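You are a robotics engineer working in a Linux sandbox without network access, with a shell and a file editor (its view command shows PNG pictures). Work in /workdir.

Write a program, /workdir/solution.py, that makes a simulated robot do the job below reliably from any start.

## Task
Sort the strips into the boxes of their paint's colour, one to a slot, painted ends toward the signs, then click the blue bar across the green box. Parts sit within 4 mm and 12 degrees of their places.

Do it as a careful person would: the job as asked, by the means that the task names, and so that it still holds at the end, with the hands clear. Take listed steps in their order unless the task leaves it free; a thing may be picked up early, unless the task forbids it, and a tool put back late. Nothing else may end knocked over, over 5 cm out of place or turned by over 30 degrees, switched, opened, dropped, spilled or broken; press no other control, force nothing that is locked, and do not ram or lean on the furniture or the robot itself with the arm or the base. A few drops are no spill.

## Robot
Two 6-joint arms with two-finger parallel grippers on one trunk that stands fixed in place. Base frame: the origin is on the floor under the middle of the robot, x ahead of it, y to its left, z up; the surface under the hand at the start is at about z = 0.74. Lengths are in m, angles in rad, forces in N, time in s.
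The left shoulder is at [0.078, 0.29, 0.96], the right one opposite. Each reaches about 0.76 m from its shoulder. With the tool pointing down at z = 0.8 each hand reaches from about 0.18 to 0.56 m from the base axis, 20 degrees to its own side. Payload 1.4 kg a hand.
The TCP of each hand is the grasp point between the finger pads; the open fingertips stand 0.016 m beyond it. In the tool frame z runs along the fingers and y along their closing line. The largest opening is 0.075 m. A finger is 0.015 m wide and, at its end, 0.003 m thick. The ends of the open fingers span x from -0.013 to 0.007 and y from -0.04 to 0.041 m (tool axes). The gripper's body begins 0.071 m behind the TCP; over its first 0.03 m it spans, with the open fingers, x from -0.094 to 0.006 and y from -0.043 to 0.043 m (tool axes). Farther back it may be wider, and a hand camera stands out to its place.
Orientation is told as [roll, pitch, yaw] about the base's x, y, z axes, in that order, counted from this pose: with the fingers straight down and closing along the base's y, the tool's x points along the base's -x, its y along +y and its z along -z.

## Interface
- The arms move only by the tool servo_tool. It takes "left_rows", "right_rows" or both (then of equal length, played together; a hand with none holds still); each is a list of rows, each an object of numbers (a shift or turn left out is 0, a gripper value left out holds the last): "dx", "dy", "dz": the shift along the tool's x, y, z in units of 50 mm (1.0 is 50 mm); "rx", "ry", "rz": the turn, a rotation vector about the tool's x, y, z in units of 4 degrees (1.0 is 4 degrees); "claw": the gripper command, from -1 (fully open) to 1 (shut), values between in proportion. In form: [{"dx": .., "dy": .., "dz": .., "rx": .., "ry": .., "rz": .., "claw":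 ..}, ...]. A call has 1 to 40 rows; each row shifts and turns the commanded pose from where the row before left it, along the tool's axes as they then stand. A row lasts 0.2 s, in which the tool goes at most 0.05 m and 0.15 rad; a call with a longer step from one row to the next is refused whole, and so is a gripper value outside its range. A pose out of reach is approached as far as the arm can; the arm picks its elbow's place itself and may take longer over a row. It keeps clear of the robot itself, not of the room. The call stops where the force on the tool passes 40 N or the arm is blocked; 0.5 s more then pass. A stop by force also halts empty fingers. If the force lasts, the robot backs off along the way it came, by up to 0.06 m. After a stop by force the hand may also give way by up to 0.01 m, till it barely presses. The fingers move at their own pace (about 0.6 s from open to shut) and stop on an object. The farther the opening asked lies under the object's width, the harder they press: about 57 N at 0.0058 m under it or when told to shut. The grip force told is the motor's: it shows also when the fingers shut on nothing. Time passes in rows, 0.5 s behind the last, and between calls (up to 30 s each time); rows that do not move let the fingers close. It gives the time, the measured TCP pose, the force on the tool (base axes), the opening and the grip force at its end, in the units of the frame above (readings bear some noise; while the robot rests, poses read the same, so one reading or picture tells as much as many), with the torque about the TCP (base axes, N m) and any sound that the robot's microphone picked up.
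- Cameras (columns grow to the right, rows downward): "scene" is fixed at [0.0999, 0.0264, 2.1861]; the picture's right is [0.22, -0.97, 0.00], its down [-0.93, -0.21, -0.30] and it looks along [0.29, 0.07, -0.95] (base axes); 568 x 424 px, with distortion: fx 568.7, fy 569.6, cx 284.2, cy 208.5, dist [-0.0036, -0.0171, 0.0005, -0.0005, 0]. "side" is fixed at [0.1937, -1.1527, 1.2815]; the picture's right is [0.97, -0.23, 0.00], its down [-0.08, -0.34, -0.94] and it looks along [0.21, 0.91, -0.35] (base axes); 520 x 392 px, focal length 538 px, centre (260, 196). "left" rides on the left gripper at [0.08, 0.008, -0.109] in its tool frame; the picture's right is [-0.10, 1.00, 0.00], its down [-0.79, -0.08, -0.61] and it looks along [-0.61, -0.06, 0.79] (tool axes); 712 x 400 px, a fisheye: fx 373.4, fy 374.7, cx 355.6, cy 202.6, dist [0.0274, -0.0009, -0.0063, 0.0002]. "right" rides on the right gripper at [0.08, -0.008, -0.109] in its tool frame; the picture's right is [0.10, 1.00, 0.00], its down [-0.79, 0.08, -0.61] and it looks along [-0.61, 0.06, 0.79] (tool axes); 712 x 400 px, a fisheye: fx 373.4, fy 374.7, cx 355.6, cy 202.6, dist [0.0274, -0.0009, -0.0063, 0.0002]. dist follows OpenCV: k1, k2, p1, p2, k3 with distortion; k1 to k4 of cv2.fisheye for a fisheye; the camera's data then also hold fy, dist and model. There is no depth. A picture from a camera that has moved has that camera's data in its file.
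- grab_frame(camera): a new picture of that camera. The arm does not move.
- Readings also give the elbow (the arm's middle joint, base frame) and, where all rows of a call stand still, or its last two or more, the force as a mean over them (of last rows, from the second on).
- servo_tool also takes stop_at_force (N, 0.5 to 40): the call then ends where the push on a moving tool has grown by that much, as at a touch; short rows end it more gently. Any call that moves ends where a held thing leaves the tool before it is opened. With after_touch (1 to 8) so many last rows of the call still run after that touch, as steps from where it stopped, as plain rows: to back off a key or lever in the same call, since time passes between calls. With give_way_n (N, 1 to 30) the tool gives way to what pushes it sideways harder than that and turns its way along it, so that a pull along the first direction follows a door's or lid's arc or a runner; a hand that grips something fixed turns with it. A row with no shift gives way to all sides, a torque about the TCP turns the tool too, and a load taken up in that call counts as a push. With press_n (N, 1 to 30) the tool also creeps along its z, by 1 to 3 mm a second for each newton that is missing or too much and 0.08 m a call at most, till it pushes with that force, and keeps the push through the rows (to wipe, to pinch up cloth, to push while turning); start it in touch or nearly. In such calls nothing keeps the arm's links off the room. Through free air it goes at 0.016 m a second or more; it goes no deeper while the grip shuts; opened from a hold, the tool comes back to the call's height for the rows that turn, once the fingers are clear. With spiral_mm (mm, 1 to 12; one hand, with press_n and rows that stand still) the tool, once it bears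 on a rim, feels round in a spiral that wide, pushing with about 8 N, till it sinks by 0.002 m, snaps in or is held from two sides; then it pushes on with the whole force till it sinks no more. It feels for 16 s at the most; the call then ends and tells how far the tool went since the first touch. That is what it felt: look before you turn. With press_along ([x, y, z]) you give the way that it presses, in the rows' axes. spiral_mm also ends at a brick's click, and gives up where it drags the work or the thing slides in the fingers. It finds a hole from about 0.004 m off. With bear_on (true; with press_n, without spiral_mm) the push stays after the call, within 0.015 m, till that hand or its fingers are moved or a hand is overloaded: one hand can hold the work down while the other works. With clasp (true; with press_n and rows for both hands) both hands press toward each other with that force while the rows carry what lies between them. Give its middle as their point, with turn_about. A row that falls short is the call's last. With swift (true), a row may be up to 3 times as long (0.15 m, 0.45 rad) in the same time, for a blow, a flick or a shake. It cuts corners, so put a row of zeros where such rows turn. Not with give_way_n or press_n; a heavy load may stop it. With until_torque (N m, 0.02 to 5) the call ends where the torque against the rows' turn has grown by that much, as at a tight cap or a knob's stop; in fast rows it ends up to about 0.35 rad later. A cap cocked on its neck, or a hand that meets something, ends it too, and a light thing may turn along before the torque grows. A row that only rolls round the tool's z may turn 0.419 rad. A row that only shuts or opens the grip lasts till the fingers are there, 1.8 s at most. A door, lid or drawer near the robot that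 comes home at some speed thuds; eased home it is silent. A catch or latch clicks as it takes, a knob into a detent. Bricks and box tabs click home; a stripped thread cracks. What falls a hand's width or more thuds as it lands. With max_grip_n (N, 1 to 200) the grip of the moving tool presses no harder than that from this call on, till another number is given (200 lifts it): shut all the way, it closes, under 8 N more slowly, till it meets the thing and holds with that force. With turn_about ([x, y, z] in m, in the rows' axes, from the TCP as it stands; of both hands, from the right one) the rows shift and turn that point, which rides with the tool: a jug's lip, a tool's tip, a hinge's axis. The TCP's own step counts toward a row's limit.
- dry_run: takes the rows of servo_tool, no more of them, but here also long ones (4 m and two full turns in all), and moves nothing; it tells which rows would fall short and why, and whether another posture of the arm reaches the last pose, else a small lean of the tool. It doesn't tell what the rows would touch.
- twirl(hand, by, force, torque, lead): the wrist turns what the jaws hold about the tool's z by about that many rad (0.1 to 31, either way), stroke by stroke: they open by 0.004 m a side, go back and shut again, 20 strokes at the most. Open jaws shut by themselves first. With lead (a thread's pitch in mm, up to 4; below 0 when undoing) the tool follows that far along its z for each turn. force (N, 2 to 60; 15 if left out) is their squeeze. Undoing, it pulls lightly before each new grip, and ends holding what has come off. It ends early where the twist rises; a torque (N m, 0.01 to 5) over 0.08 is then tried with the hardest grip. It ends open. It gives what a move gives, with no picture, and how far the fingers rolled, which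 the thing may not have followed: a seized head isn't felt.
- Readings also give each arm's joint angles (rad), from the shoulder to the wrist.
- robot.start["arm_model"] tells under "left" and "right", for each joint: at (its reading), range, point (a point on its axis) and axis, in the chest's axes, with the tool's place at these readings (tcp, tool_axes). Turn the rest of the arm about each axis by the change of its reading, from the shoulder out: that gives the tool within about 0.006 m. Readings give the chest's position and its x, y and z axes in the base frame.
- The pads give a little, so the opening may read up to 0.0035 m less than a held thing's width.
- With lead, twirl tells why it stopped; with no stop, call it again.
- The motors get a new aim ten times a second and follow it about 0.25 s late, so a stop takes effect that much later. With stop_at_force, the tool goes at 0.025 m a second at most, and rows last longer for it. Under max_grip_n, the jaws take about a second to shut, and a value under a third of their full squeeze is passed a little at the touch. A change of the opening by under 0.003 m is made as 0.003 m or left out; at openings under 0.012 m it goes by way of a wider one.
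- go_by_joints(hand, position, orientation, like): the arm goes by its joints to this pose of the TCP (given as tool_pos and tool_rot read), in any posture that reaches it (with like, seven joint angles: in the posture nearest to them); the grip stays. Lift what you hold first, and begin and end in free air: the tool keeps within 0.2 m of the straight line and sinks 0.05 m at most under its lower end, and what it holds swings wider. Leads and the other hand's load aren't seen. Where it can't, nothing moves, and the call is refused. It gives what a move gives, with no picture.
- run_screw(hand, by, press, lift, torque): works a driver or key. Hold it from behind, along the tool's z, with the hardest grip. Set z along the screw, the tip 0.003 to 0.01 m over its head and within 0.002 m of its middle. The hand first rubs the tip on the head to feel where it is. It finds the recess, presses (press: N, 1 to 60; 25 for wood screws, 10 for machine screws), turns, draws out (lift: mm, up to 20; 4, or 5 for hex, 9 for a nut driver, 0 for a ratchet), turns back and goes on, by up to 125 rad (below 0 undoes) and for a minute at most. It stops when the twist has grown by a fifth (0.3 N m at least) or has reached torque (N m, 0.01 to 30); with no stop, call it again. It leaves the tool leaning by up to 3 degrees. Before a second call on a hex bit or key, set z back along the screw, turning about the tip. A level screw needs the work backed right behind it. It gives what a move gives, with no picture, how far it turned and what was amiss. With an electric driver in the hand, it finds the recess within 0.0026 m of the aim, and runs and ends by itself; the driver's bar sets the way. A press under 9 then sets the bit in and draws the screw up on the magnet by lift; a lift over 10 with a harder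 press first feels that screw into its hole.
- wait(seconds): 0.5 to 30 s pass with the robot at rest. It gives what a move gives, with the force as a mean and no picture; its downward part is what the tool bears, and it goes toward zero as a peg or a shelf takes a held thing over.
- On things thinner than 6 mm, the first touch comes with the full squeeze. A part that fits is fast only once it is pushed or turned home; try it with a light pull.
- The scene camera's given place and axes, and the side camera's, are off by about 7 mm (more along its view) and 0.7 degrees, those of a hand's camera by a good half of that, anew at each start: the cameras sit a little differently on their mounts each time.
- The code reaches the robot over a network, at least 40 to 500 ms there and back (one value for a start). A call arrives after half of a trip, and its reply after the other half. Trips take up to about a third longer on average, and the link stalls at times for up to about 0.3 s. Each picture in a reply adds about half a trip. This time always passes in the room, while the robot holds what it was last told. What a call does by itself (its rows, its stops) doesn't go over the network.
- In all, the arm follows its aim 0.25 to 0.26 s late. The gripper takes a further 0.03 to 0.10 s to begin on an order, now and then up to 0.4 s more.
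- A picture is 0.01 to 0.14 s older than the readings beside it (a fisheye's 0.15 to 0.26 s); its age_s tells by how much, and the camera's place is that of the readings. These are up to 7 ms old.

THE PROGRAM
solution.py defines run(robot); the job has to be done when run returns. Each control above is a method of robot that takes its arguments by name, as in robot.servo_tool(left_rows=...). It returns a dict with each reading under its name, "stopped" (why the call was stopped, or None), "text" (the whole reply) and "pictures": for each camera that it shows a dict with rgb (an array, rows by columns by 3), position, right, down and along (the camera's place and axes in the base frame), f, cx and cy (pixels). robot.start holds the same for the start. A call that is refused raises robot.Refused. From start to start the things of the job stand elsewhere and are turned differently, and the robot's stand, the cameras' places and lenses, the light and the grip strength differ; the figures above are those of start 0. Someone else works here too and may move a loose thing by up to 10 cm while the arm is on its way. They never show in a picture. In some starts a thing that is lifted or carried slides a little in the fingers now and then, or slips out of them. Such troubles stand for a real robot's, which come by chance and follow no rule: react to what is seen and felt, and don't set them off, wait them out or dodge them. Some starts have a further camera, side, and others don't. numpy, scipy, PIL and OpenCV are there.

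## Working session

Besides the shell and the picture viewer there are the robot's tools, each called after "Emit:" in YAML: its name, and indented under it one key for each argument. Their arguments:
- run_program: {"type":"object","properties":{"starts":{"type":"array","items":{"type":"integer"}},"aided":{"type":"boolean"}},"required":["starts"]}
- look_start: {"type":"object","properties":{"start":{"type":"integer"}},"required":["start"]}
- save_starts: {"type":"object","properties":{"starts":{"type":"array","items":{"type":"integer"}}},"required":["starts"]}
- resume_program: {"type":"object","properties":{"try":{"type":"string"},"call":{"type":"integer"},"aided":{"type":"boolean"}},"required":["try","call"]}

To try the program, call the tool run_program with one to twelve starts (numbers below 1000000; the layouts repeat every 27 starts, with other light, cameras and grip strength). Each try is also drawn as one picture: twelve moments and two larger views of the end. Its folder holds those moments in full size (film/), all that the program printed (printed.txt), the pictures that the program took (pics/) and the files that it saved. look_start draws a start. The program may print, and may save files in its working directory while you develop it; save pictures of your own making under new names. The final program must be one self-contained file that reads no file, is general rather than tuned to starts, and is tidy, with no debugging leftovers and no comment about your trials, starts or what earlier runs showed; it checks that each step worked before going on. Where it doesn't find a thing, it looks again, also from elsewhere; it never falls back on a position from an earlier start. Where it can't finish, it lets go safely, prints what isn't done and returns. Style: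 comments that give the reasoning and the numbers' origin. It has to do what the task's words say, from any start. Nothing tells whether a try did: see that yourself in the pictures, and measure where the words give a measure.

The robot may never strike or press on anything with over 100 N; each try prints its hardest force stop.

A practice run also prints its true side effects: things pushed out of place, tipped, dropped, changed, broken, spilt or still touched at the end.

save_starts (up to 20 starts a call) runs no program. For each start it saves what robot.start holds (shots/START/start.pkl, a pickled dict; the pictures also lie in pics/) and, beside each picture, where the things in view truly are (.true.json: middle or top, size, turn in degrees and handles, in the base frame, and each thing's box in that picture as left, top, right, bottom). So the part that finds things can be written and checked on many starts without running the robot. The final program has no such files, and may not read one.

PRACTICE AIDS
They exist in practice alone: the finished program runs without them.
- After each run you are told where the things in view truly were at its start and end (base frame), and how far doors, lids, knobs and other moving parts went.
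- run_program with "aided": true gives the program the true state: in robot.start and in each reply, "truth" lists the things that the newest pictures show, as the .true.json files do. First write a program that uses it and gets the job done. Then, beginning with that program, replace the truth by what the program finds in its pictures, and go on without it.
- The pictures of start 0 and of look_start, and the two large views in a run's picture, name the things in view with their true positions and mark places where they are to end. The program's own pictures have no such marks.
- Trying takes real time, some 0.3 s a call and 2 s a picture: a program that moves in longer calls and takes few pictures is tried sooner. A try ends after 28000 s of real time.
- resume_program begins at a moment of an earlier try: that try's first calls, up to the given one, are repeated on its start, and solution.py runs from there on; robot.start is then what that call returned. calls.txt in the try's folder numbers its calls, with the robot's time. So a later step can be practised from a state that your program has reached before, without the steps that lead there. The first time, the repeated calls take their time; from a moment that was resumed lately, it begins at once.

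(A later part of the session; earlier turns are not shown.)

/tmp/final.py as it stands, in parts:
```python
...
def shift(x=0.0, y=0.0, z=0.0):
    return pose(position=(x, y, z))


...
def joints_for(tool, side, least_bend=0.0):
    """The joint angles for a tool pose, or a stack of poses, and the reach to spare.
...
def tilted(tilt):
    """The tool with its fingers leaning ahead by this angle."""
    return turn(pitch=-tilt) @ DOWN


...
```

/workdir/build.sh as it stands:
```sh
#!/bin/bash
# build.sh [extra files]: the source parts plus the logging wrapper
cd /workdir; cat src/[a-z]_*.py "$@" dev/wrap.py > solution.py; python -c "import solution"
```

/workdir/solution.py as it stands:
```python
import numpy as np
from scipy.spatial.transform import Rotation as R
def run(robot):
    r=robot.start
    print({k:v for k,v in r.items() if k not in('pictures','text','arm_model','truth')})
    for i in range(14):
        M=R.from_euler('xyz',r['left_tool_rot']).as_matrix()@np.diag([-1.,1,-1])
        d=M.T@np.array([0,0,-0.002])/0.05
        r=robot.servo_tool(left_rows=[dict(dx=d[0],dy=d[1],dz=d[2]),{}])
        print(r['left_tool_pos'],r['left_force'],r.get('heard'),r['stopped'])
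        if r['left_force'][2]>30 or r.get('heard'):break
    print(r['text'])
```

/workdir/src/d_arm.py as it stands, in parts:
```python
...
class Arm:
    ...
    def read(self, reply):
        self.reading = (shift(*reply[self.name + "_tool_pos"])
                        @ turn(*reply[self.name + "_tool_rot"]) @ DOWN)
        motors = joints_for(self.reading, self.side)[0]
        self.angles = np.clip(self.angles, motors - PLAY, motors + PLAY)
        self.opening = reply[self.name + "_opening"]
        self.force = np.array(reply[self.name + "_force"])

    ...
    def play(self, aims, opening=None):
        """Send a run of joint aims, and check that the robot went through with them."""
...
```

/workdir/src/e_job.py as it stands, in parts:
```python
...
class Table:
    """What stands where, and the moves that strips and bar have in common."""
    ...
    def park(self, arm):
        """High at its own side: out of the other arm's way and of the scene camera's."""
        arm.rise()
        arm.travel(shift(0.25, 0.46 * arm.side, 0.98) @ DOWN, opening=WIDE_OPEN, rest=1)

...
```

View /workdir/v/a.png

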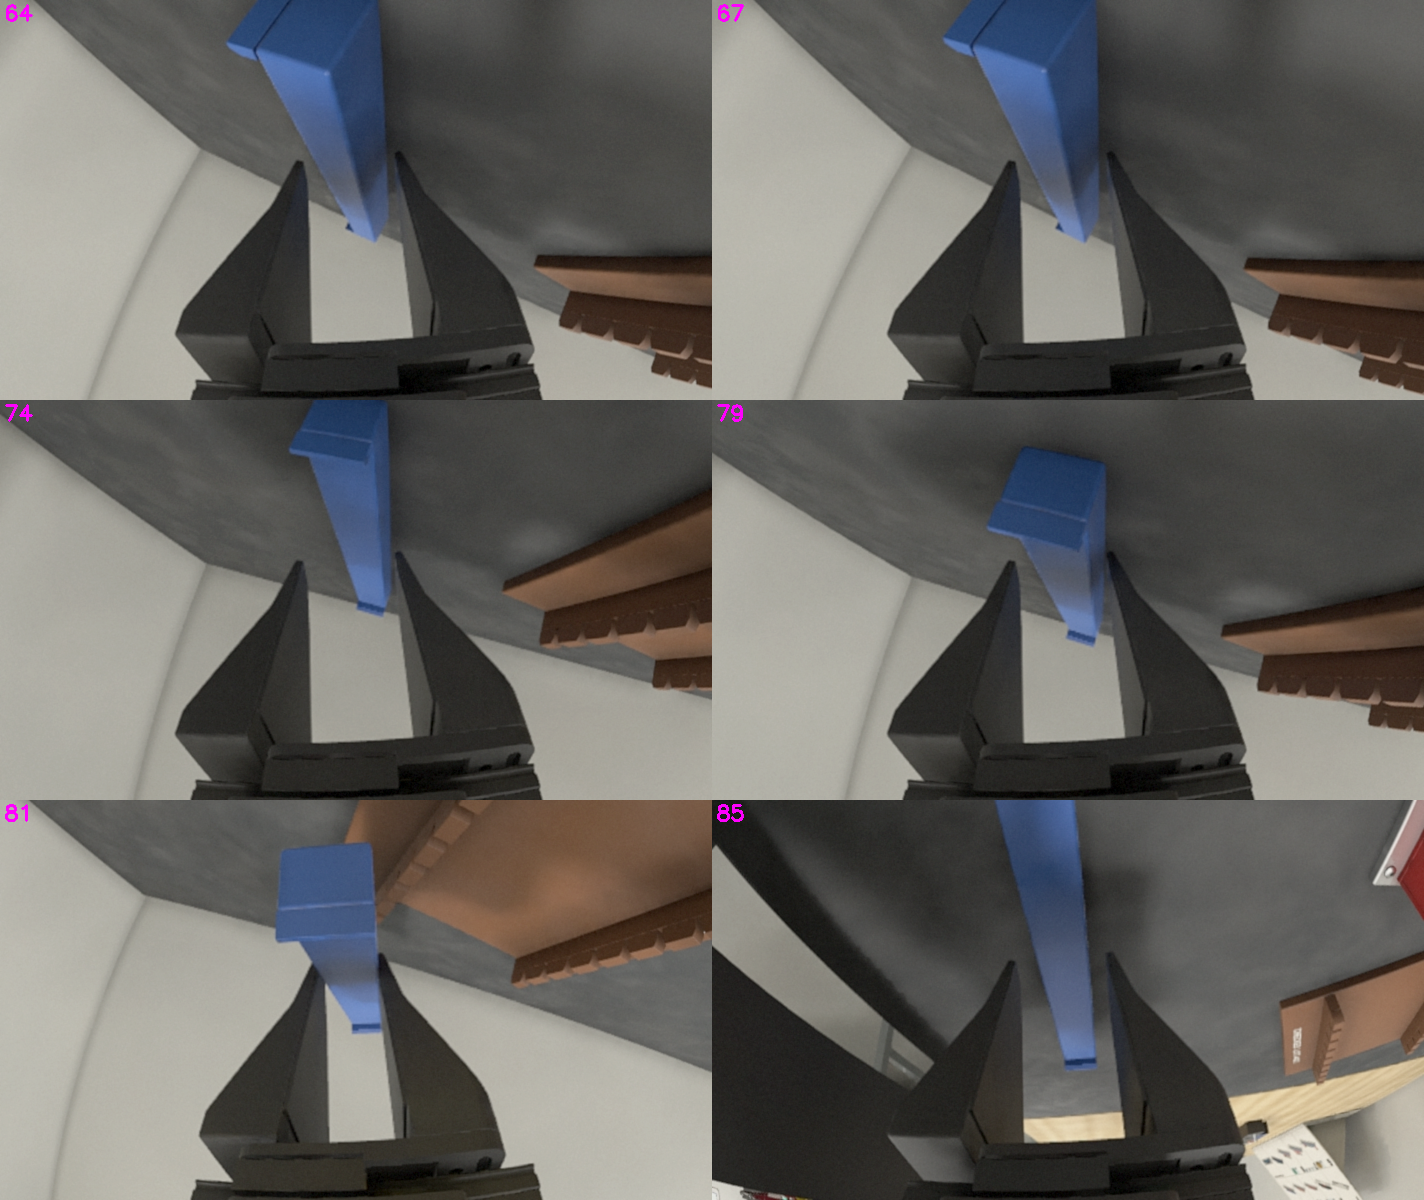

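```bash
cd /workdir; sed -n 25,150p runs/029_start414/notes.txt | grep -v -E 'spot|overviews' | tr -s ' ' | cut -c1-130
```

```text
[17 882] search 0.9
[18 887] search 0.88
[18 887] < calibrate [ 59.5 9.81 -11.98 52.19 -43.14 4.72] [ 12.15 38.74 -67.13 15.8 17.15 -17.62]
[19 894] < find_board [array([0., 0., 0.]), array([694.3911, 6.551 , 746.0242])] 688.61
[20 894] bar:find 0.64 [-1.26 0.55 -0.01 -0. 0. 10.35] [737.41 429.76 755.99]
[20 894] > fetch left [737.41 429.76 755.99] [-30.38 9.01 11.12]
[20 894] > take left [737.41 429.76 755.99] [-30.38 9.01 11.12]
[21 910] bar:see_lying 0.95 [ 5.81 0.9 0.29 0.01 -17.43 16.84] [736.66 435.59 756.28]
[21 910] bar:see_lying 0.96 [ 7.95 0.62 0. 0.03 -14.53 13.92] [736.98 437.72 756. ]
[22 915] bar:see_lying 0.96 [ 0.8 -0.84 0.54 0. 2.4 -2.83] [737.83 438.5 756.55]
[22 915] bar:see_lying 0.96 [ 8.31 -0.11 0.65 0.02 -12.29 11.21] [737.72 438.07 756.64]
[23 922] bar:see_lying 0.97 [-0.03 -0.43 1.05 0. 0.54 -1.59] [738.15 438.02 757.69]
[23 922] bar:see_lying 0.98 [ 7.02 -0.36 1.85 0.01 -13.34 11.23] [737.94 436.76 757.84]
[24 928] bar:see_lying 0.96 [ 1.13 0.08 -0.79 0.01 -0.36 0.61] [737.87 437.9 757.07]
[24 928] bar:see_lying 0.96 [ 7.98 -0.26 1.09 0.02 -14.07 12.1 ] [737.87 437.73 757.08]
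[24 928] TROUBLE reach_for the fingers do not line up
[25 936] bar:find 0.68 [-1.18 0.7 -0.01 -0. 0. 9.74] [737.26 429.84 755.99]
[25 936] > fetch left [737.26 429.84 755.99] [-33.4 8.8 10.87]
[25 936] > take left [737.26 429.84 755.99] [-33.4 8.8 10.87]
[26 950] bar:see_lying 0.95 [ 5.17 -0.14 2.09 0.01 -16.15 15.98] [737.53 435.01 758.08]
[26 950] bar:see_lying 0.94 [ 7.73 -0.33 1.91 0.02 -13.02 12.87] [737.78 437.57 757.9 ]
[27 958] bar:see_lying 0.88 [ 0.34 0.61 -2.91 0. 5.64 -3.75] [736.92 435.41 755.18]
[27 958] bar:see_lying 0.88 [ 5.54 0.48 -0.81 0.01 -10.46 12.19] [736.91 435.39 755.18]
[28 964] bar:see_lying 0.88 [ 0.04 0.01 -1.6 0.01 1.51 -1.84] [736.91 435.46 753.58]
[28 964] bar:see_lying 0.88 [ 5.58 0.5 -2.4 0.04 -8.89 10.25] [736.89 435.44 753.59]
[29 970] bar:see_lying 0.86 [ 0.57 -0.16 0.8 0.01 -0.54 -0.26] [737.06 436. 754.39]
[29 970] bar:see_lying 0.86 [ 6.12 0.36 -1.58 0.02 -9.32 9.9 ] [737.04 435.97 754.41]
[30 975] bar:see_lying 0.85 [ 1.22 0.29 0.15 0.01 -2.09 4.5 ] [736.79 437.22 754.55]
[30 975] bar:see_lying 0.85 [ 7.35 0.66 -1.43 0.03 -11.46 14.43] [736.78 437.2 754.56]
[30 975] TROUBLE reach_for the fingers do not line up
[31 984] bar:find 0.69 [ -1.19 0.36 -0.01 -0. 0. -13.41] [734.59 429.82 755.99]
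[31 984] > fetch left [734.59 429.82 755.99] [-27.95 10.12 11.24]
[31 984] > take left [734.59 429.82 755.99] [-27.95 10.12 11.24]
[32 995] bar:see_lying 0.98 [ 5.33 0.72 1.46 0. -14.56 12.65] [734.13 435.18 757.45]
[32 995] bar:see_lying 0.98 [ 6.73 0.48 1.25 0.01 -12.39 10.27] [734.44 436.57 757.24]
[33 1000] bar:see_lying 0.98 [ 1.02 0.32 -2.41 0. 1.24 0.19] [733.85 436.25 755.06]
[33 1000] bar:see_lying 0.98 [ 7.01 1.01 -0.98 0.02 -11.72 11.04] [733.93 436.88 755.01]
[34 1004] bar:see_lying 0.97 [ 1.06 -0.44 1.09 0. -0.15 -1.83] [734.33 437.27 756.16]
[34 1004] bar:see_lying 0.97 [ 7.17 0.74 0.26 0.01 -13.3 10.83] [734.2 437.02 756.26]
[35 1008] bar:see_lying 0.98 [-0.26 -0.68 0.27 0. 2.37 -5.93] [734.99 436.98 756.42]
[35 1008] bar:see_lying 0.99 [ 6.32 0.1 0.55 0.01 -12.53 6.63] [734.8 436.14 756.54]
[35 1008] TROUBLE reach_for the fingers do not line up
[36 1017] bar:find 0.65 [ -1.16 0.38 -0.01 -0. 0. -13.15] [734.58 429.85 755.99]
[36 1017] > fetch left [734.58 429.85 755.99] [-25.56 -9.82 10.9 ]
[36 1017] > take left [734.58 429.85 755.99] [-25.56 -9.82 10.9 ]
[37 1030] bar:see_lying 0.97 [-4.25 1.04 0.56 0. 9.9 5.75] [735.83 434.05 756.56]
[37 1030] bar:see_lying 0.97 [-4.99 0.86 0.78 0.01 8.55 4.52] [735.68 434.79 756.78]
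[38 1037] bar:see_lying 0.96 [-0.55 -0.04 0.65 0. -0.53 1.73] [735.66 435.34 757.43]
[38 1037] bar:see_lying 0.96 [-5.34 0.86 1.38 0.01 8.27 6.41] [735.7 435.15 757.38]
[39 1045] bar:see_lying 0.98 [ 0.13 -0.76 -1.13 -0. 1.28 0.36] [734.9 435.25 756.3 ]
[39 1045] bar:see_lying 0.98 [-4.58 0.24 0.09 -0. 11.12 8.11] [735.04 434.41 756.08]
[40 1048] bar:see_lying 0.98 [ 0.12 0.05 -0.17 -0. -2.15 -2.01] [735.08 434.29 755.91]
[40 1048] bar:see_lying 0.98 [-4.53 0.33 -0.15 -0. 8. 5.41] [735.13 434.36 755.84]
[41 1057] bar:see_lying 0.98 [-0. -0.24 -3.12 -0.01 -4.15 -2.41] [734.84 434.33 752.79]
[41 1057] bar:see_lying 0.98 [-0. 0.11 -3.29 -0.02 1.93 1.37] [734.69 429.85 752.7 ]
[42 1063] bar:see_lying 0.99 [-0. -0.05 -0.72 -0.01 -1.65 -0.55] [734.78 434.34 752.07]
[42 1063] bar:see_lying 0.97 [-0. -0.01 -3.93 -0.02 1.87 2.26] [734.58 429.86 752.07]
[43 1068] bar:see_lying 0.95 [ 0. 0.27 1.23 -0.01 0.27 -0.77] [735.05 434.32 753.31]
[43 1068] bar:see_lying 0.95 [ 0. 0.18 -2.6 -0.02 2.56 1.75] [734.76 429.84 753.4 ]
[44 1073] bar:see_lying 0.96 [-0. -0.01 -0.28 -0.01 0.33 -0.67] [735.04 434.32 753.03]
[44 1073] bar:see_lying 0.96 [-0. 0.21 -2.93 -0.03 3.28 1.44] [734.79 429.84 753.06]
[44 1073] TROUBLE reach_for the fingers do not line up
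[45 1081] bar:find 0.64 [ -1.16 0.43 -0.01 -0. 0. -13.37] [734.53 429.86 755.99]
[45 1081] > drag [734.53 429.86 755.99] left [723.48 365.1 778.61] [-0.01 -0.02 0. ] 4
[46 1089] bar:see_lying 0.94 [ 9.95 -0.24 0.92 -0.01 -1.75 8.59] [735.25 439.79 756.91]
[46 1089] bar:see_lying 0.95 [10.3 0.18 1.15 -0.03 -0.6 7.5 ] [734.85 440.15 757.14]
[47 1090] bar:see_lying 0.95 [-3.04 0.36 -0.17 -0.01 -2.35 0.22] [734.36 437.12 756.97]
[47 1090] bar:see_lying 0.95 [ 6.74 0.22 0.83 -0.03 -5.54 11.34] [734.63 436.6 756.82]
[48 1110] bar:find 0.64 [-0.07 -0.12 -0.01 -0. 0. -9.37] [744.12 430.93 755.99]
[48 1110] > drag [744.12 430.93 755.99] left [732.25 350.28 777.4 ] [-0.01 -0.02 0. ] 4
[49 1118] bar:see_lying 0.96 [ 5.09 -2.09 -1.4 0. -5.83 11.04] [746.25 436. 754.59]
[49 1118] bar:see_lying 0.97 [ 5.16 -1.97 -1.11 0. -8.2 11.91] [746.13 436.06 754.88]
[50 1120] bar:see_lying 0.99 [-0.94 -0.04 0.53 0. 0.22 -1.69] [746.17 435.12 755.4 ]
[50 1120] bar:see_lying 0.99 [ 4.13 -2.03 -0.62 0. -8.23 10.39] [746.19 435.04 755.37]
[51 1139] bar:find 0.78 [ -0.48 -3.1 -0. -0. 0. -12.91] [735.13 424.74 756. ]
[51 1139] > drag [735.13 424.74 756. ] left [729.06 344.69 777.81] [-0.01 -0.02 0. ] 4
[52 1147] bar:see_lying 0.71 [ 5.89 -2.77 -3.52 -0. -6.82 31.19] [737.56 430.77 752.48]
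[52 1147] bar:see_lying 0.71 [ 6.79 -2.57 -3.3 -0.02 -2.76 29.13] [737.31 431.66 752.7 ]
[53 1149] bar:see_lying 0.56 [-2.6 -0.1 -4.73 0. -7.68 -9.1 ] [737.63 429.1 747.97]
[53 1149] bar:see_lying 0.56 [ 2.68 -2.88 -8.12 0. -17.71 24.35] [737.86 427.57 747.87]
[54 1168] bar:find 0.75 [ 1.43 -1.33 -0. -0. 0. -40.14] [742.12 423.6 756. ]
[54 1168] > drag [742.12 423.6 756. ] left [739.26 344.93 777.64] [-0.01 0.02 -0. ] 6
[55 1176] bar:see_lying 0.16 [ 3.95 2.95 -4.02 -0. -10.04 1.96] [738.79 427.24 751.97]
[55 1176] bar:see_lying 0.65 [ 4.56 -6.05 -5.01 -0.02 2.26 45.33] [747.68 428.74 750.98]
[56 1178] bar:see_lying 0.4 [ 0.06 4.85 2.51 -0. -1.14 -23.46] [742.87 428.11 753.49]
[56 1178] bar:see_lying 0.77 [-18.23 -18.79 -12.74 0.03 5.65 14.63] [762.62 407.33 743.26]
[57 1205] bar:find 0.66 [ -1.31 -0.12 -0. -0. 0. -43.25] [693.16 501.69 756. ]
[57 1205] > fetch left [693.16 501.69 756. ] [-62.2 5.12 10.05]
[57 1205] > take left [693.16 501.69 756. ] [-62.2 5.12 10.05]
[58 1218] bar:see_lying 0.6 [ 3.15 -1.05 1.96 -0. -4.7 50.64] [694.24 504.83 757.95]
[58 1218] bar:see_lying 0.62 [ 15.98 -5.71 -4.49 0.01 -41.37 75.85] [699. 517.62 751.5 ]
[59 1229] bar:see_lying 0.56 [ 4.54 -3.58 -2.03 0. 3.54 5.6 ] [702.27 522.47 749.66]
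[59 1229] bar:see_lying 0.56 [ 18.82 -5.9 -5.59 0. -32.49 98.49] [699.22 520.46 750.41]
[59 1229] TROUBLE reach_for a thing lies out of reach
[60 1238] bar:find 0.66 [ -3.99 -0.52 -0. -0. 0. -33.53] [696.66 505.03 756. ]
[60 1238] > fetch left [696.66 505.03 756. ] [-35.17 5.43 9.41]
[60 1238] > take left [696.66 505.03 756. ] [-35.17 5.43 9.41]
[61 1248] bar:see_lying 0.62 [ 11.07 2.11 -3.12 -0. -27.4 68.02] [694.53 516.09 752.87]
[61 1248] bar:see_lying 0.65 [ 12.15 1.58 -3.61 0. -30.62 71.08] [695.06 517.17 752.39]
[62 1253] bar:see_lying 0.58 [ 1.06 -0.21 -0.96 0. -3.2 4.47] [695.19 518.28 751.46]
[62 1253] bar:see_lying 0.46 [ 18.67 1.44 -4.67 -0. -26.59 67.11] [695.19 523.7 751.32]
[63 1262] bar:see_lying 0.61 [ 1.21 0.31 -3.37 0. 12.2 -9.35] [694.79 519.57 748.13]
[63 1262] bar:see_lying 0.61 [ 14.44 1.85 -7.84 0.01 -21.4 65.59] [694.78 519.47 748.16]
[64 1264] bar:see_lying 0.61 [-1.03 -0.09 -0.96 0. -0.79 -5.02] [694.94 518.57 747.15]
[64 1264] bar:see_lying 0.61 [ 13.45 1.69 -8.81 0.01 -22.2 60.57] [694.95 518.48 747.18]
```

```bash
cd /workdir; grep -H -E 'left the tool|lost what' runs/*/notes.txt | cut -c1-140; echo; grep -h TROUBLE runs/02[4-8]*/notes.txt | cut -d']' -f2 | sort | uniq -c | sort -rn; ls runs | grep -E '^02[2-8]' | wc -l; grep -H '> drag' runs/02[2-8]*/notes.txt | tr -s ' ' | cut -c6-150
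```

```text
runs/015_start19/notes.txt:[62 333] STOP stopped in row 32 (right hand): the held thing left the tool; the commanded pose is now the measure
runs/015_start19/notes.txt:[62 333] TEXT ['stopped in row 32 (right hand): the held thing left the tool; the commanded pose is now the measu
runs/016_start4/notes.txt:[37 188] STOP stopped in row 5 (left hand): the held thing left the tool; the commanded pose is now the measured o
runs/016_start4/notes.txt:[37 188] TEXT ['stopped in row 5 (left hand): the held thing left the tool; the commanded pose is now the measured
runs/025_start300/notes.txt:[171 1041] STOP stopped in row 6 (left hand): the held thing left the tool; the commanded pose is now the measur
runs/025_start300/notes.txt:[171 1041] TEXT ['stopped in row 6 (left hand): the held thing left the tool; the commanded pose is now the meas
runs/026_start310/notes.txt:[146 864] STOP stopped in row 21 (left hand): the held thing left the tool; the commanded pose is now the measur
runs/026_start310/notes.txt:[146 864] TEXT ['stopped in row 21 (left hand): the held thing left the tool; the commanded pose is now the meas
runs/026_start326/notes.txt:[153 915] STOP stopped in row 5 (left hand): the held thing left the tool; the commanded pose is now the measure
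runs/026_start326/notes.txt:[153 915] TEXT ['stopped in row 5 (left hand): the held thing left the tool; the commanded pose is now the measu
runs/029_start414/notes.txt:[67 1273] STOP stopped in row 2 (left hand): the held thing left the tool; the commanded pose is now the measure

     23  TROUBLE see_lying it is not where it was
     14  TROUBLE Trouble('the strip has moved in the fingers')
      6  TROUBLE Moved('the bar is not where it was')
      4  TROUBLE see_held it has moved in the fingers
      3  TROUBLE Moved('a thing lies out of reach')
      3  TROUBLE Dropped('the left hand is empty')
      2  TROUBLE Trouble('the right arm was stopped')
      2  TROUBLE Trouble('the fingers do not line up')
      1  TROUBLE reach_for a thing lies out of reach
      1  TROUBLE play the left arm was stopped
      1  TROUBLE install the bar does not get into its place (it is not where it was)
      1  TROUBLE Trouble('the bar does not lie in its notches')
      1  TROUBLE Moved('the strip is not between the fingers')
38
028_start414/notes.txt:[173 869] > drag [756.52 427.72 755.99] left [751.45 348.4 775.71] [-0.01 -0.02 0. ] 4
028_start414/notes.txt:[176 894] > drag [756.37 426.83 755.99] left [751.52 347.9 776.16] [-0.01 -0.02 0. ] 4
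028_start414/notes.txt:[179 919] > drag [755.99 425.92 755.99] left [751.42 347.79 776.5 ] [-0.01 -0.02 0. ] 4
028_start414/notes.txt:[182 943] > drag [755.73 424.35 755.99] left [750.92 341.47 775.86] [-0.01 -0.02 0. ] 4
028_start414/notes.txt:[195 1027] > drag [752.55 358.86 755.99] left [747.85 277.39 777.3 ] [-0.01 0.02 -0. ] 6
028_start414/notes.txt:[198 1052] > drag [752.61 359.01 755.99] left [747.61 288.36 773.49] [-0.01 0.02 -0. ] 6
028_start414/notes.txt:[201 1080] > drag [752.2 360.21 755.99] left [747.78 279.55 777.63] [-0.01 0.02 -0. ] 6
028_start414/notes.txt:[204 1104] > drag [752.15 360.25 756. ] left [747.54 289.64 773.93] [-0.01 0.02 -0. ] 6
028_start414/notes.txt:[207 1143] > drag [742.89 375.43 755.99] left [738.16 301.11 776.87] [-0.01 -0.02 0. ] 6
```

```bash
cd /workdir; for r in 025_start300 026_start310 026_start326; do echo == $r; grep -B4 -A14 'left the tool' runs/$r/notes.txt | grep -v TEXT | tr -s ' ' | cut -c1-130 | head -22; done; grep -H -i 'drag' runs/02[2-7]*/notes.txt | tr -s ' ' | cut -c6-150
```

```text
== 025_start300
[170 1030] press -2.09 [692.7 245.7 762.12] [-7.4 1.1 3.8]
[170 1031] press -2.24 [692.34 245.72 760.94] [-7.8 1.4 9. ]
[171 1031] bar 0.7 0.7 [-0.26 4.41 -5.88 -0. -2.02 2.82] [692.52 210.12 750.11]
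[171 1034] shut 26.2 44.7
[171 1041] STOP stopped in row 6 (left hand): the held thing left the tool; the commanded pose is now the measured one []
[171 1041] TROUBLE Dropped('the left hand is empty')
[172 1046] scene 0.83 [ -3.67 -9.29 -4.31 0. 0.01 -24.74]
[172 1046] spot [690. 224. 740.] 94.0 0.78
[172 1046] bar 0.77 0.93 [ 2.37 0.86 -0.01 -0. 0.01 -8.17] [688.97 226.3 755.99]
[172 1046] plan 27.75 ('left', array([30, 20, 24]), 39, np.float64(0.07))
[173 1054] bar 0.9 0.95 [-2.15 5.23 -2.59 0. 1.84 9.97] [694.06 228.77 753.41]
[173 1054] at 20.0 [2.21 5.79 3.04 2.11 6.24 3.31]
[174 1057] bar 0.94 0.93 [-1.01 5.07 -3.8 -0. 2.04 3.37] [693.97 227.63 752.2 ]
[174 1057] at 20.0 [2.64 3.6 4.03 2.58 3.86 3.85]
[175 1059] bar 0.91 0.93 [-0.33 4.99 -3.91 0. 1.08 3.1 ] [693.93 226.94 752.08]
[175 1059] at 20.0 [1.64 2.87 1.63 1.56 2.75 1.42]
[176 1062] bar 0.97 0.95 [-0.36 5.36 -2.38 0. -0.71 2.45] [694.3 226.99 753.61]
[176 1062] at 20.0 [0.13 2.71 2.56 0.1 2.66 2.65]
[177 1064] bar 0.9 0.89 [-4.68 6.32 -3.27 0. -8.34 1.22] [695. 231.37 752.72]
== 026_start310
[145 847] at 0 [0.64 1.12 0.53 0.64 1. 0.53]
[145 849] shut 22.4 34.2
[146 857] bar 0.94 0.9 [ 0.5 -0.16 -0.36 -48.06 9.25 -1.5 ] [603.17 390.09 846.98]
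[146 857] free place [ 278.91 -144.51] -90.0 0.71
[146 864] STOP stopped in row 21 (left hand): the held thing left the tool; the commanded pose is now the measured one []
[146 864] TROUBLE Dropped('the left hand is empty')
[147 871] scene 0.86 [ 3.44 -2.42 -2.08 -0.01 0.02 -5.9 ]
[147 871] spot [ 273. -142. 740.] 92.0 0.84
[147 871] bar 0.86 0.99 [ 2.57 0.38 -0. -0. -0.01 1.35] [ 272.53 -139.44 756. ]
[148 879] bar 0.97 0.97 [ 3.75 -1.27 4.76 0. -20.47 -7.97] [ 271.4 -143.24 760.76]
[148 879] at 20.0 [2.53 1.5 4.58 2.14 1.12 5.52]
[149 882] bar 0.91 0.85 [ 4. -1.53 3.7 -0. -24.23 -6.54] [ 271.15 -143.5 759.7 ]
[149 882] at 0 [1.17 0.73 1.45 1.16 0.71 1.47]
[149 885] shut 21.7 21.3
[150 894] bar 0.92 0.94 [ 0.35 -0.11 0.63 -13.71 2.43 -0.55] [517.69 38.72 821.17]
[150 894] boxes 0.74 [-0.01 0.93 0.73 -8.37 9.99 1.19]
[150 894] off [-0.93 -1.45 30.48 -1.41 -2.09 44.51] [ 0.9 -0.2 0.8]
[151 896] bar 0.95 0.94 [ -0.02 -0.07 0.02 -12.49 0.02 -0.67] [517.89 41.8 812.47]
[151 896] boxes 0.73 [ 0.17 1.11 -0.21 3.55 0.98 -0.86]
== 026_start326
[152 905] at 20.0 [0.58 0.66 2.47 0.51 0.8 2.65]
[153 908] bar 0.89 0.88 [ -0.93 -2.85 2.12 -0.01 -20.25 2.91] [ 341.14 -103.34 758.11]
[153 908] at 0 [1. 1.07 1.07 1.01 1.14 1.05]
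[153 910] shut 21.5 29.3
[153 915] STOP stopped in row 5 (left hand): the held thing left the tool; the commanded pose is now the measured one []
[153 915] TROUBLE Dropped('the left hand is empty')
[154 921] scene 0.88 [-20.89 11.05 15.88 -0.01 0.01 -31.59]
[154 921] spot [ 351. -103. 740.] 90.0 0.8
[154 921] bar 0.96 0.95 [-0.1 -0.24 -0.01 0. -0. 11.51] [ 351.24 -103.1 755.99]
[155 929] bar 0.94 0.99 [ -0.91 -3.12 2.38 -0. -18.3 -0.52] [ 348.11 -102.22 758.37]
[155 929] at 20.0 [0.63 2.3 2.31 0.95 2.31 3.08]
[156 931] bar 0.88 0.86 [ -0.77 -2.94 1.88 -0.01 -19.74 2.51] [ 348.29 -102.36 757.87]
[156 931] at 0 [0.58 0.12 0.2 0.51 0.06 0.38]
[156 934] shut 21.5 24.3
[157 942] bar 0.9 0.92 [ -0.32 -0.17 -0.03 -20.56 3.6 -3.67] [516.58 55.29 819.53]
[157 942] boxes 0.75 [-1.14 2.9 0.07 3.85 18.1 -1.72]
[157 942] off [-1.16 -0.43 28.42 -1.89 -0.81 45.63] [ 1.7 -0.1 0.7]
[158 945] bar 0.85 0.91 [ -0.65 -0.02 -1.68 -15.05 34.8 -4.4 ] [516.53 58.03 810.62]
[158 945] boxes 0.75 [ 0.63 0.18 -0.26 -0.15 -1.63 -0.58]
024_start301/notes.txt:[149 783] drag plan 39.5 0.0 [ 1. 20. -0.] ('left', np.float64(-60.0), 4, 4, 0, array([ 0.63, -0.19, -0.75]), array([-0.77
024_start301/notes.txt:[151 799] drag off [ -4.74 -3.18 3.4 3.96 -13.42 -1.38] [ 6.14 -2.26 1.17] [-5.2 1.4 6.4]
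024_start301/notes.txt:[151 801] dragged [20.69 -2.24 -5.56] [ 1.51 -5.88 1.16] [ 4.3 -2.4 2.2]
024_start301/notes.txt:[151 802] dragged [22.24 -1.12 -5. ] [ 1.56 -5.03 1.21] [ 5.4 -1.8 3.8]
024_start301/notes.txt:[151 804] dragged [23.35 -3.21 -2.14] [ 1.25 -6.41 1.1 ] [ 3.6 -1.7 3.1]
024_start301/notes.txt:[151 806] dragged [15.3 -2.09 -2.8 ] [ 1.41 -4.9 1.42] [-2.7 -0.1 2.7]
025_start307/notes.txt:[167 712] drag plan 59.5 54.49 [ 0. -20. -0.] ('right', np.float64(-80.0), 10, 10, 54, array([ 0.66, 0.21, -0.72]), array(
025_start307/notes.txt:[169 735] drag off [-1.76 0.6 0.38 -2.2 -6.68 -1.73] [1.49 0.6 1.02] [-3.6 -1.1 4.6]
025_start307/notes.txt:[169 737] dragged [-17.33 -3.42 4.37] [0.1 4.57 1.93] [3.9 2.8 2.2]
025_start307/notes.txt:[169 738] dragged [-16.16 0.8 8.61] [-0.24 4.69 2.02] [5.3 3.7 1.6]
025_start307/notes.txt:[169 740] dragged [-18.86 -3.08 5.74] [0.76 4.52 1.76] [1.5 1.9 2.8]
025_start307/notes.txt:[169 741] dragged [-21.59 -4.97 5.81] [0.09 5.36 1.81] [4.3 1.8 2.6]
025_start307/notes.txt:[169 742] dragged [-20.55 -2.61 9.56] [0.4 3.61 2.19] [6.2 2.2 1.3]
025_start307/notes.txt:[169 744] dragged [-23.35 -4.82 7.2 ] [-0.27 5.54 1.85] [4.4 2.1 2.7]
025_start307/notes.txt:[169 745] dragged [-19.65 -1.99 8.94] [-0.04 4.69 1.77] [0.6 2. 1.3]
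025_start307/notes.txt:[169 746] dragged [-21.35 -0.7 4.52] [-1.38 5.63 1.08] [-3.5 1.7 3.4]
025_start307/notes.txt:[169 748] dragged [-19.68 4.27 4.42] [-1.27 4.57 1.73] [-3.4 2.2 3.3]
025_start307/notes.txt:[169 749] dragged [-22.87 -7.5 8.3 ] [-0.75 6.71 1.62] [-2.4 1.8 3.2]
025_start307/notes.txt:[188 821] drag plan 48.42 0.0 [ -2. -20. -0.] ('right', np.float64(-80.0), 6, 6, 0, array([ 0.5 , -0.28, -0.82]), array([ 
025_start307/notes.txt:[190 836] drag off [ 0.1 7.78 4.87 -5.68 -0.34 5.91] [ 8.84 -2.45 0.31] [-5.9 -0.9 5.4]
025_start307/notes.txt:[190 837] dragged [-3.67 24.6 8.12] [0.29 5.86 2.26] [5. 1.5 3.8]
025_start307/notes.txt:[190 838] dragged [-5.93 25.68 10.48] [1.04 5.49 2.41] [6.3 1.9 3. ]
025_start307/notes.txt:[190 840] dragged [-2.57 22.89 4.53] [1.22 5.82 2.74] [4. 1.5 2.9]
025_start307/notes.txt:[190 841] dragged [-9.82 20.64 4.77] [2.49 5.25 2.48] [-1.3 0.4 4.2]
025_start307/notes.txt:[190 843] dragged [-11.7 27.48 10.23] [3.25 5.65 2.64] [3. 1. 4.2]
025_start307/notes.txt:[190 844] dragged [-8.6 30.53 4.7 ] [2.12 6.85 2.66] [-3.8 1.7 4.2]
025_start316/notes.txt:[151 785] drag plan 31.5 0.0 [-3. 20. 0.] ('left', np.float64(80.0), 6, 6, 0, array([ 0.44, -0.49, -0.75]), array([-0.88, 
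025_start316/notes.txt:[153 801] drag off [ 1.09 -1.31 0.93 9.58 1.74 -0.45] [-0.78 -1.68 -0.59] [2.5 1.6 9.4]
025_start316/notes.txt:[153 803] dragged [21.48 -1.22 -2.48] [-0.33 -2.87 0.42] [ 5.5 -2.3 3.1]
025_start316/notes.txt:[153 804] dragged [20.29 3.36 -2.59] [-0.84 -3.55 0.71] [ 6.5 -1.7 2.8]
025_start316/notes.txt:[153 806] dragged [14.27 -3.4 -3.83] [ 1.22 -2.49 0.96] [ 5. -2. 1.9]
025_start316/notes.txt:[153 807] dragged [10.25 3.64 -1.48] [-0.87 -1.69 1.13] [ 6. -1.9 0.4]
025_start316/notes.txt:[153 809] dragged [20.59 7.52 -4.32] [-1.15 -2.63 0.21] [-1.3 -1.1 1.6]
025_start316/notes.txt:[153 810] dragged [ 25.59 9.91 -11.45] [-3.78 -4.18 0.18] [ 6.4 -2.1 2.1]
```

```bash
cd /workdir; for r in 015_start19 016_start4; do echo == $r; grep -B4 -A6 'left the tool' runs/$r/notes.txt | grep -v TEXT | tr -s ' ' | cut -c1-130 | head -12; done; cat dev/t_flat.py; ls runs | cut -c1-3 | uniq -c | tr '\n' ' '; grep -l -i flat runs/*/solution.py | head -3; grep -c 'moved in the fingers' runs/02[2-8]*/notes.txt | grep -v ':0'
```

```text
== 015_start19
[62 324] bar 0.25 0.36 [ -4.33 -0.39 -0.24 28.24 0.28 -11.33] [569.47 -21.2 853.73]
[62 324] bar 0.28 0.43 [ -4.97 -2.23 -2.64 16.47 26.29 -29.24] [572.41 -21.42 852.8 ]
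[62 324] TROUBLE Trouble('the bar has moved in the fingers')
[62 324] free place [ 312.69 -296.48] -60.0 0.19
[62 333] STOP stopped in row 32 (right hand): the held thing left the tool; the commanded pose is now the measured one []
[62 333] TROUBLE Dropped('the right hand is empty')
[63 339] scene 0.84 [-12.23 -1.08 7.52 -0.02 0.04 5.22]
[63 339] spot [ 393. -172. 740.] 26.0 0.73
[63 339] bar 0.7 0.98 [-1.4 0.96 0.01 -0. -0. 20.4 ] [ 391.32 -171.76 756.01]
[63 339] plan (np.float64(-3.75), ('right', 30, 20, 0, 0, 33, np.float64(0.7)))
[64 346] bar 0.44 0.49 [ 0. 4.48 1.49 0. 1.84 30.75] [ 389.27 -167.77 757.5 ]
== 016_start4
[36 181] press -0.14 [671.23 274.35 761.85] [-5.1 0.7 4.9]
[36 182] press 0.35 [672.84 275.48 759.93] [-0.6 2.3 7.3]
[37 182] bar 0.96 0.98 [ 0.18 2.31 -5.74 -0.01 -4.92 -7.92] [681.29 182.5 750.25]
[37 184] shut 25.0 58.3
[37 188] STOP stopped in row 5 (left hand): the held thing left the tool; the commanded pose is now the measured one []
[37 188] TROUBLE Dropped('the left hand is empty')
[38 193] scene 0.84 [-8.2 -4.18 16.04 -0.03 0.03 6.05]
[38 193] spot [690. 188. 740.] 100.0 0.85
[38 193] bar 0.95 0.89 [ 0.95 1.03 -0. -0. 0. 10.2 ] [688.82 188.75 756. ]
[38 193] plan 33.33 ('left', array([88, 33, 18]), 16, np.float64(0.06))
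[39 200] bar 0.94 0.87 [-0.76 4.09 0.87 0. -8.09 -3.57] [692.7 190.25 756.86]


def run(robot):
    table = Table(robot)
    table.survey()
    strips = Strips(table)
    arm = table.arms[0]
    def pictures():
        for view in table.overviews(arm):
            pass
    slots = list(table.waiting[arm])
    strips.pick(arm, slots[0], LEAST_TILT); strips.lift(arm)
    x, y = table.boxes[arm][:2, 3]
    first = table.put_down(arm, shift(x - 0.22, y + 0.2, TABLE + 6 * MM) @ turn(yaw=-1.0))
    note('first', first[:3, 3] * 1000, heading(first) / DEG)
    strips.pick(arm, slots[1], LEAST_TILT); strips.lift(arm)
    second = shift(x - 0.22, y - 0.02, TABLE + 6 * MM) @ turn(yaw=-1.3)
    arm.travel(raised(second @ inverse(arm.held), 0.06))
    arm.held = None
    arm.grip(30 * MM)
    pictures()
    for s in (first, second):
        table.look_from(arm, arm.facing(s), 0.03, 0, 0.09)
        table.look_from(arm, s, 0.03, 0, 0.05)
    table.use(None)
      1 003       1 004       5 005       2 006       3 007       2 008      10 009       4 010       4 011       1 012       3 013       6 014       5 015       2 016       4 017       1 018       2 019       1 020       1 021       4 022       2 023       4 024       8 025       7 026       9 027       4 028       1 029       1 030 runs/005_start1/solution.py
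runs/005_start11/solution.py
runs/005_start17/solution.py
runs/022_start205/notes.txt:3
runs/022_start212/notes.txt:2
runs/022_start216/notes.txt:3
runs/024_start298/notes.txt:1
runs/025_start300/notes.txt:1
runs/025_start304/notes.txt:1
runs/026_start306/notes.txt:2
runs/026_start309/notes.txt:2
runs/026_start311/notes.txt:1
runs/026_start312/notes.txt:2
runs/027_start320/notes.txt:2
runs/027_start321/notes.txt:1
runs/027_start323/notes.txt:1
runs/028_start407/notes.txt:1
runs/028_start414/notes.txt:1
runs/028_start428/notes.txt:2
```

```bash
cd /workdir; cat > dev/t_go.py <<'E'


def run(robot):
    table = Table(robot)
    arm = table.arms[0]
    def probe(tag):
        # mean reading less aim over to-and-fro moves of all joints
        q0 = joints_for(arm.aim, arm.side)[0]; out = []
        for s in (1, -1, 1, -1):
            arm.play([q0 + s * 0.04] * 2 + [q0 + s * 0.02] + [q0] * 3)
            out.append(np.r_[(arm.reading - arm.aim)[:3, 3], Rotation.from_matrix(arm.reading[:3, :3] @ arm.aim[:3, :3].T).as_rotvec()])
        print(tag, np.round(np.mean(out, 0) * 1000, 1))
    def tour(tag):
        for p in (shift(0.25, 0.46, 0.98) @ DOWN, shift(0.62, 0.3, 0.88) @ tilted(0.5), shift(0.3, -0.0, 0.88) @ tilted(0.3)):
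            a, b = joints_for(arm.aim, 1)[0], joints_for(p, 1)[0]
            arm.play(list(np.linspace(a, b, 14))); probe(tag)
    table.park(table.arms[1])
    tour('plain')
    r = robot.go_by_joints(hand='left', position=[0.25, 0.46, 0.98], orientation=[0, 0, 0], like=robot.start['left_joint angles'])
    print(r['text'][:400])
    arm.read(r); arm.aim = shift(0.25, 0.46, 0.98) @ DOWN
    tour('abs')
    r = robot.go_by_joints(hand='left', position=[0.25, 0.46, 0.98], orientation=[0, 0, 0], like=robot.start['left_joint angles'])
    arm.read(r); arm.aim = arm.reading
    print(r['left_tool_pos'], r['left_tool_rot'])
    tour('meas')
E
./build.sh dev/t_go.py
```

```text
(no output)
```

Emit:
run_program:
  starts: [0,414]
  aided: true

```text
start 0: the program ran to its end; ended at 111 s after 49 calls; force stops 0; side effects: none; picture: runs/031_start0/film.png
truly, at the start (base frame, m): yellow-tipped strip middle [0.5, 0.486, 0.766], turned -108.0 degrees; green-tipped strip middle [0.493, 0.465, 0.766], turned -108.0 degrees; green-tipped strip middle [0.487, 0.444, 0.766], turned 72.0 degrees; yellow-tipped strip middle [0.48, 0.423, 0.766], turned -108.0 degrees; green-tipped strip middle [0.473, 0.402, 0.766], turned -108.0 degrees; yellow-tipped strip middle [0.466, 0.381, 0.766], turned 72.0 degrees; yellow-tipped strip middle [0.46, 0.36, 0.766], turned -108.0 degrees; green-tipped strip middle [0.453, 0.339, 0.766], turned -108.0 degrees; green-tipped strip middle [0.389, -0.206, 0.766], turned -96.0 degrees; red-tipped strip middle [0.386, -0.228, 0.766], turned 84.0 degrees; green-tipped strip middle [0.384, -0.25, 0.766], turned -96.0 degrees; green-tipped strip middle [0.382, -0.271, 0.766], turned -96.0 degrees; red-tipped strip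 middle [0.38, -0.293, 0.766], turned -96.0 degrees; red-tipped strip middle [0.378, -0.315, 0.766], turned -96.0 degrees; green-tipped strip middle [0.376, -0.337, 0.766], turned 84.0 degrees; red-tipped strip middle [0.373, -0.359, 0.766], turned -96.0 degrees
truly, at the end (base frame, m): yellow-tipped strip middle [0.5, 0.486, 0.766], turned -108.0 degrees; green-tipped strip middle [0.493, 0.465, 0.766], turned -108.0 degrees; green-tipped strip middle [0.487, 0.444, 0.766], turned 72.0 degrees; yellow-tipped strip middle [0.48, 0.423, 0.766], turned -108.0 degrees; green-tipped strip middle [0.473, 0.402, 0.766], turned -108.0 degrees; yellow-tipped strip middle [0.466, 0.381, 0.766], turned 72.0 degrees; yellow-tipped strip middle [0.46, 0.36, 0.766], turned -108.0 degrees; green-tipped strip middle [0.453, 0.339, 0.766], turned -108.0 degrees; green-tipped strip middle [0.389, -0.206, 0.766], turned -96.0 degrees; red-tipped strip middle [0.386, -0.228, 0.766], turned 84.0 degrees; green-tipped strip middle [0.384, -0.25, 0.766], turned -96.0 degrees; green-tipped strip middle [0.382, -0.271, 0.766], turned -96.0 degrees; red-tipped strip middle [0.38, -0.293, 0.766], turned -96.0 degrees; red-tipped strip middle [0.378, -0.315, 0.766], turned -96.0 degrees; green-tipped strip middle [0.376, -0.337, 0.766], turned 84.0 degrees; red-tipped strip middle [0.373, -0.359, 0.766], turned -96.0 degrees
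plain [-0.9  0.2 -0.8 -1.  -0.5  1.8]
plain [-0.3  0.4 -0.3 -1.1 -1.  -0.4]
plain [-0.7  0.2  0.  -1.9  3.3 -1.1]
time: 40.3
left_tool_pos: [0.2512, 0.4623, 0.9794]
left_tool_rot: [0.016, 0.002, 0.026]
left_force: [1.6, 1.2, 0.3]
left_moment: [0.0, -0.02, 0.04]
left_opening: 0.0751
left_grasp_force: 0.1
left_joint angles: [-0.599, 0.047, 0.0, 1.78, 1.307, 1.585, -0.574]
left_elbow: [0.0869, 0.3179, 1.2241]
right_tool_pos: [0.2501, -0.4594, 0.9801]
right_tool_rot: [-0.004, -0.007, -0.003]
right_force: [1.4, -1
abs [-0.2 -0.3  0.   1.2  1.7 -1.8]
abs [-0.8 -0.5 -0.8 -0.9  3.3 -0.5]
abs [-0.8  0.1  0.2 -1.   2.8 -0.6]
[0.2511, 0.4618, 0.9797] [0.021, -0.002, 0.03]
meas [ -1.6  -1.3  -0.  -20.8   3.  -29. ]
meas [ -7.7 -13.6   1.6 -20.9   6.4 -29.3]
meas [-15.6  -3.9   8.8 -19.5   5.8 -32.3]

start 414: the program ran to its end; ended at 109 s after 49 calls; force stops 0; side effects: none; picture: runs/031_start414/film.png
truly, at the start (base frame, m): yellow-tipped strip middle [0.525, 0.527, 0.766], turned -109.0 degrees; green-tipped strip middle [0.518, 0.506, 0.766], turned -109.0 degrees; green-tipped strip middle [0.511, 0.486, 0.766], turned 71.0 degrees; yellow-tipped strip middle [0.504, 0.465, 0.766], turned -109.0 degrees; green-tipped strip middle [0.496, 0.444, 0.766], turned -109.0 degrees; yellow-tipped strip middle [0.489, 0.423, 0.766], turned 71.0 degrees; yellow-tipped strip middle [0.482, 0.402, 0.766], turned -109.0 degrees; green-tipped strip middle [0.475, 0.382, 0.766], turned -109.0 degrees; green-tipped strip middle [0.485, -0.224, 0.766], turned -67.0 degrees; red-tipped strip middle [0.493, -0.244, 0.766], turned 113.0 degrees; green-tipped strip middle [0.502, -0.264, 0.766], turned -67.0 degrees; green-tipped strip middle [0.511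, -0.284, 0.766], turned -67.0 degrees; red-tipped strip middle [0.519, -0.305, 0.766], turned -67.0 degrees; red-tipped strip middle [0.528, -0.325, 0.766], turned -67.0 degrees; green-tipped strip middle [0.537, -0.345, 0.766], turned 113.0 degrees; red-tipped strip middle [0.545, -0.365, 0.766], turned -67.0 degrees
truly, at the end (base frame, m): yellow-tipped strip middle [0.525, 0.527, 0.766], turned -109.0 degrees; green-tipped strip middle [0.518, 0.506, 0.766], turned -109.0 degrees; green-tipped strip middle [0.511, 0.486, 0.766], turned 71.0 degrees; yellow-tipped strip middle [0.504, 0.465, 0.766], turned -109.0 degrees; green-tipped strip middle [0.496, 0.444, 0.766], turned -109.0 degrees; yellow-tipped strip middle [0.489, 0.423, 0.766], turned 71.0 degrees; yellow-tipped strip middle [0.482, 0.402, 0.766], turned -109.0 degrees; green-tipped strip middle [0.475, 0.382, 0.766], turned -109.0 degrees; green-tipped strip middle [0.485, -0.224, 0.766], turned -67.0 degrees; red-tipped strip middle [0.493, -0.244, 0.766], turned 113.0 degrees; green-tipped strip middle [0.502, -0.264, 0.766], turned -67.0 degrees; green-tipped strip middle [0.511, -0.284, 0.766], turned -67.0 degrees; red-tipped strip middle [0.519, -0.305, 0.766], turned -67.0 degrees; red-tipped strip middle [0.528, -0.325, 0.766], turned -67.0 degrees; green-tipped strip middle [0.537, -0.345, 0.766], turned 113.0 degrees; red-tipped strip middle [0.545, -0.365, 0.766], turned -67.0 degrees
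plain [-0.9 -0.8  0.  -2.1 -1.8 -2. ]
plain [-0.3 -0.2 -1.1 -0.9  0.3  0.5]
plain [-1.   0.9 -0.1 -0.7 -0.5 -1.7]
time: 38.1
left_tool_pos: [0.2513, 0.462, 0.9793]
left_tool_rot: [0.021, 0.0, 0.026]
left_force: [2.2, 1.5, -0.2]
left_moment: [0.0, -0.04, 0.04]
left_opening: 0.075
left_grasp_force: 0.2
left_joint angles: [-0.595, 0.044, 0.0, 1.784, 1.302, 1.588, -0.569]
left_elbow: [0.0862, 0.3181, 1.2241]
right_tool_pos: [0.2503, -0.4613, 0.9798]
right_tool_rot: [0.003, -0.007, -0.003]
right_force: [-0.6, 0.5,
abs [-0.7 -0.   0.9 -1.8  1.   1. ]
abs [-1.5  0.2 -0.6  0.8  2.2  0.5]
abs [ 0.2 -0.3  1.1 -2.6  1.5 -2.3]
[0.2515, 0.4619, 0.9794] [0.021, 0.0, 0.028]
meas [ -1.8   0.2   0.2 -20.3   1.2 -26.2]
meas [ -6.2 -13.2   1.5 -20.9  -0.3 -26.2]
meas [-14.7  -4.3   9.5 -21.    0.8 -27.8]
```

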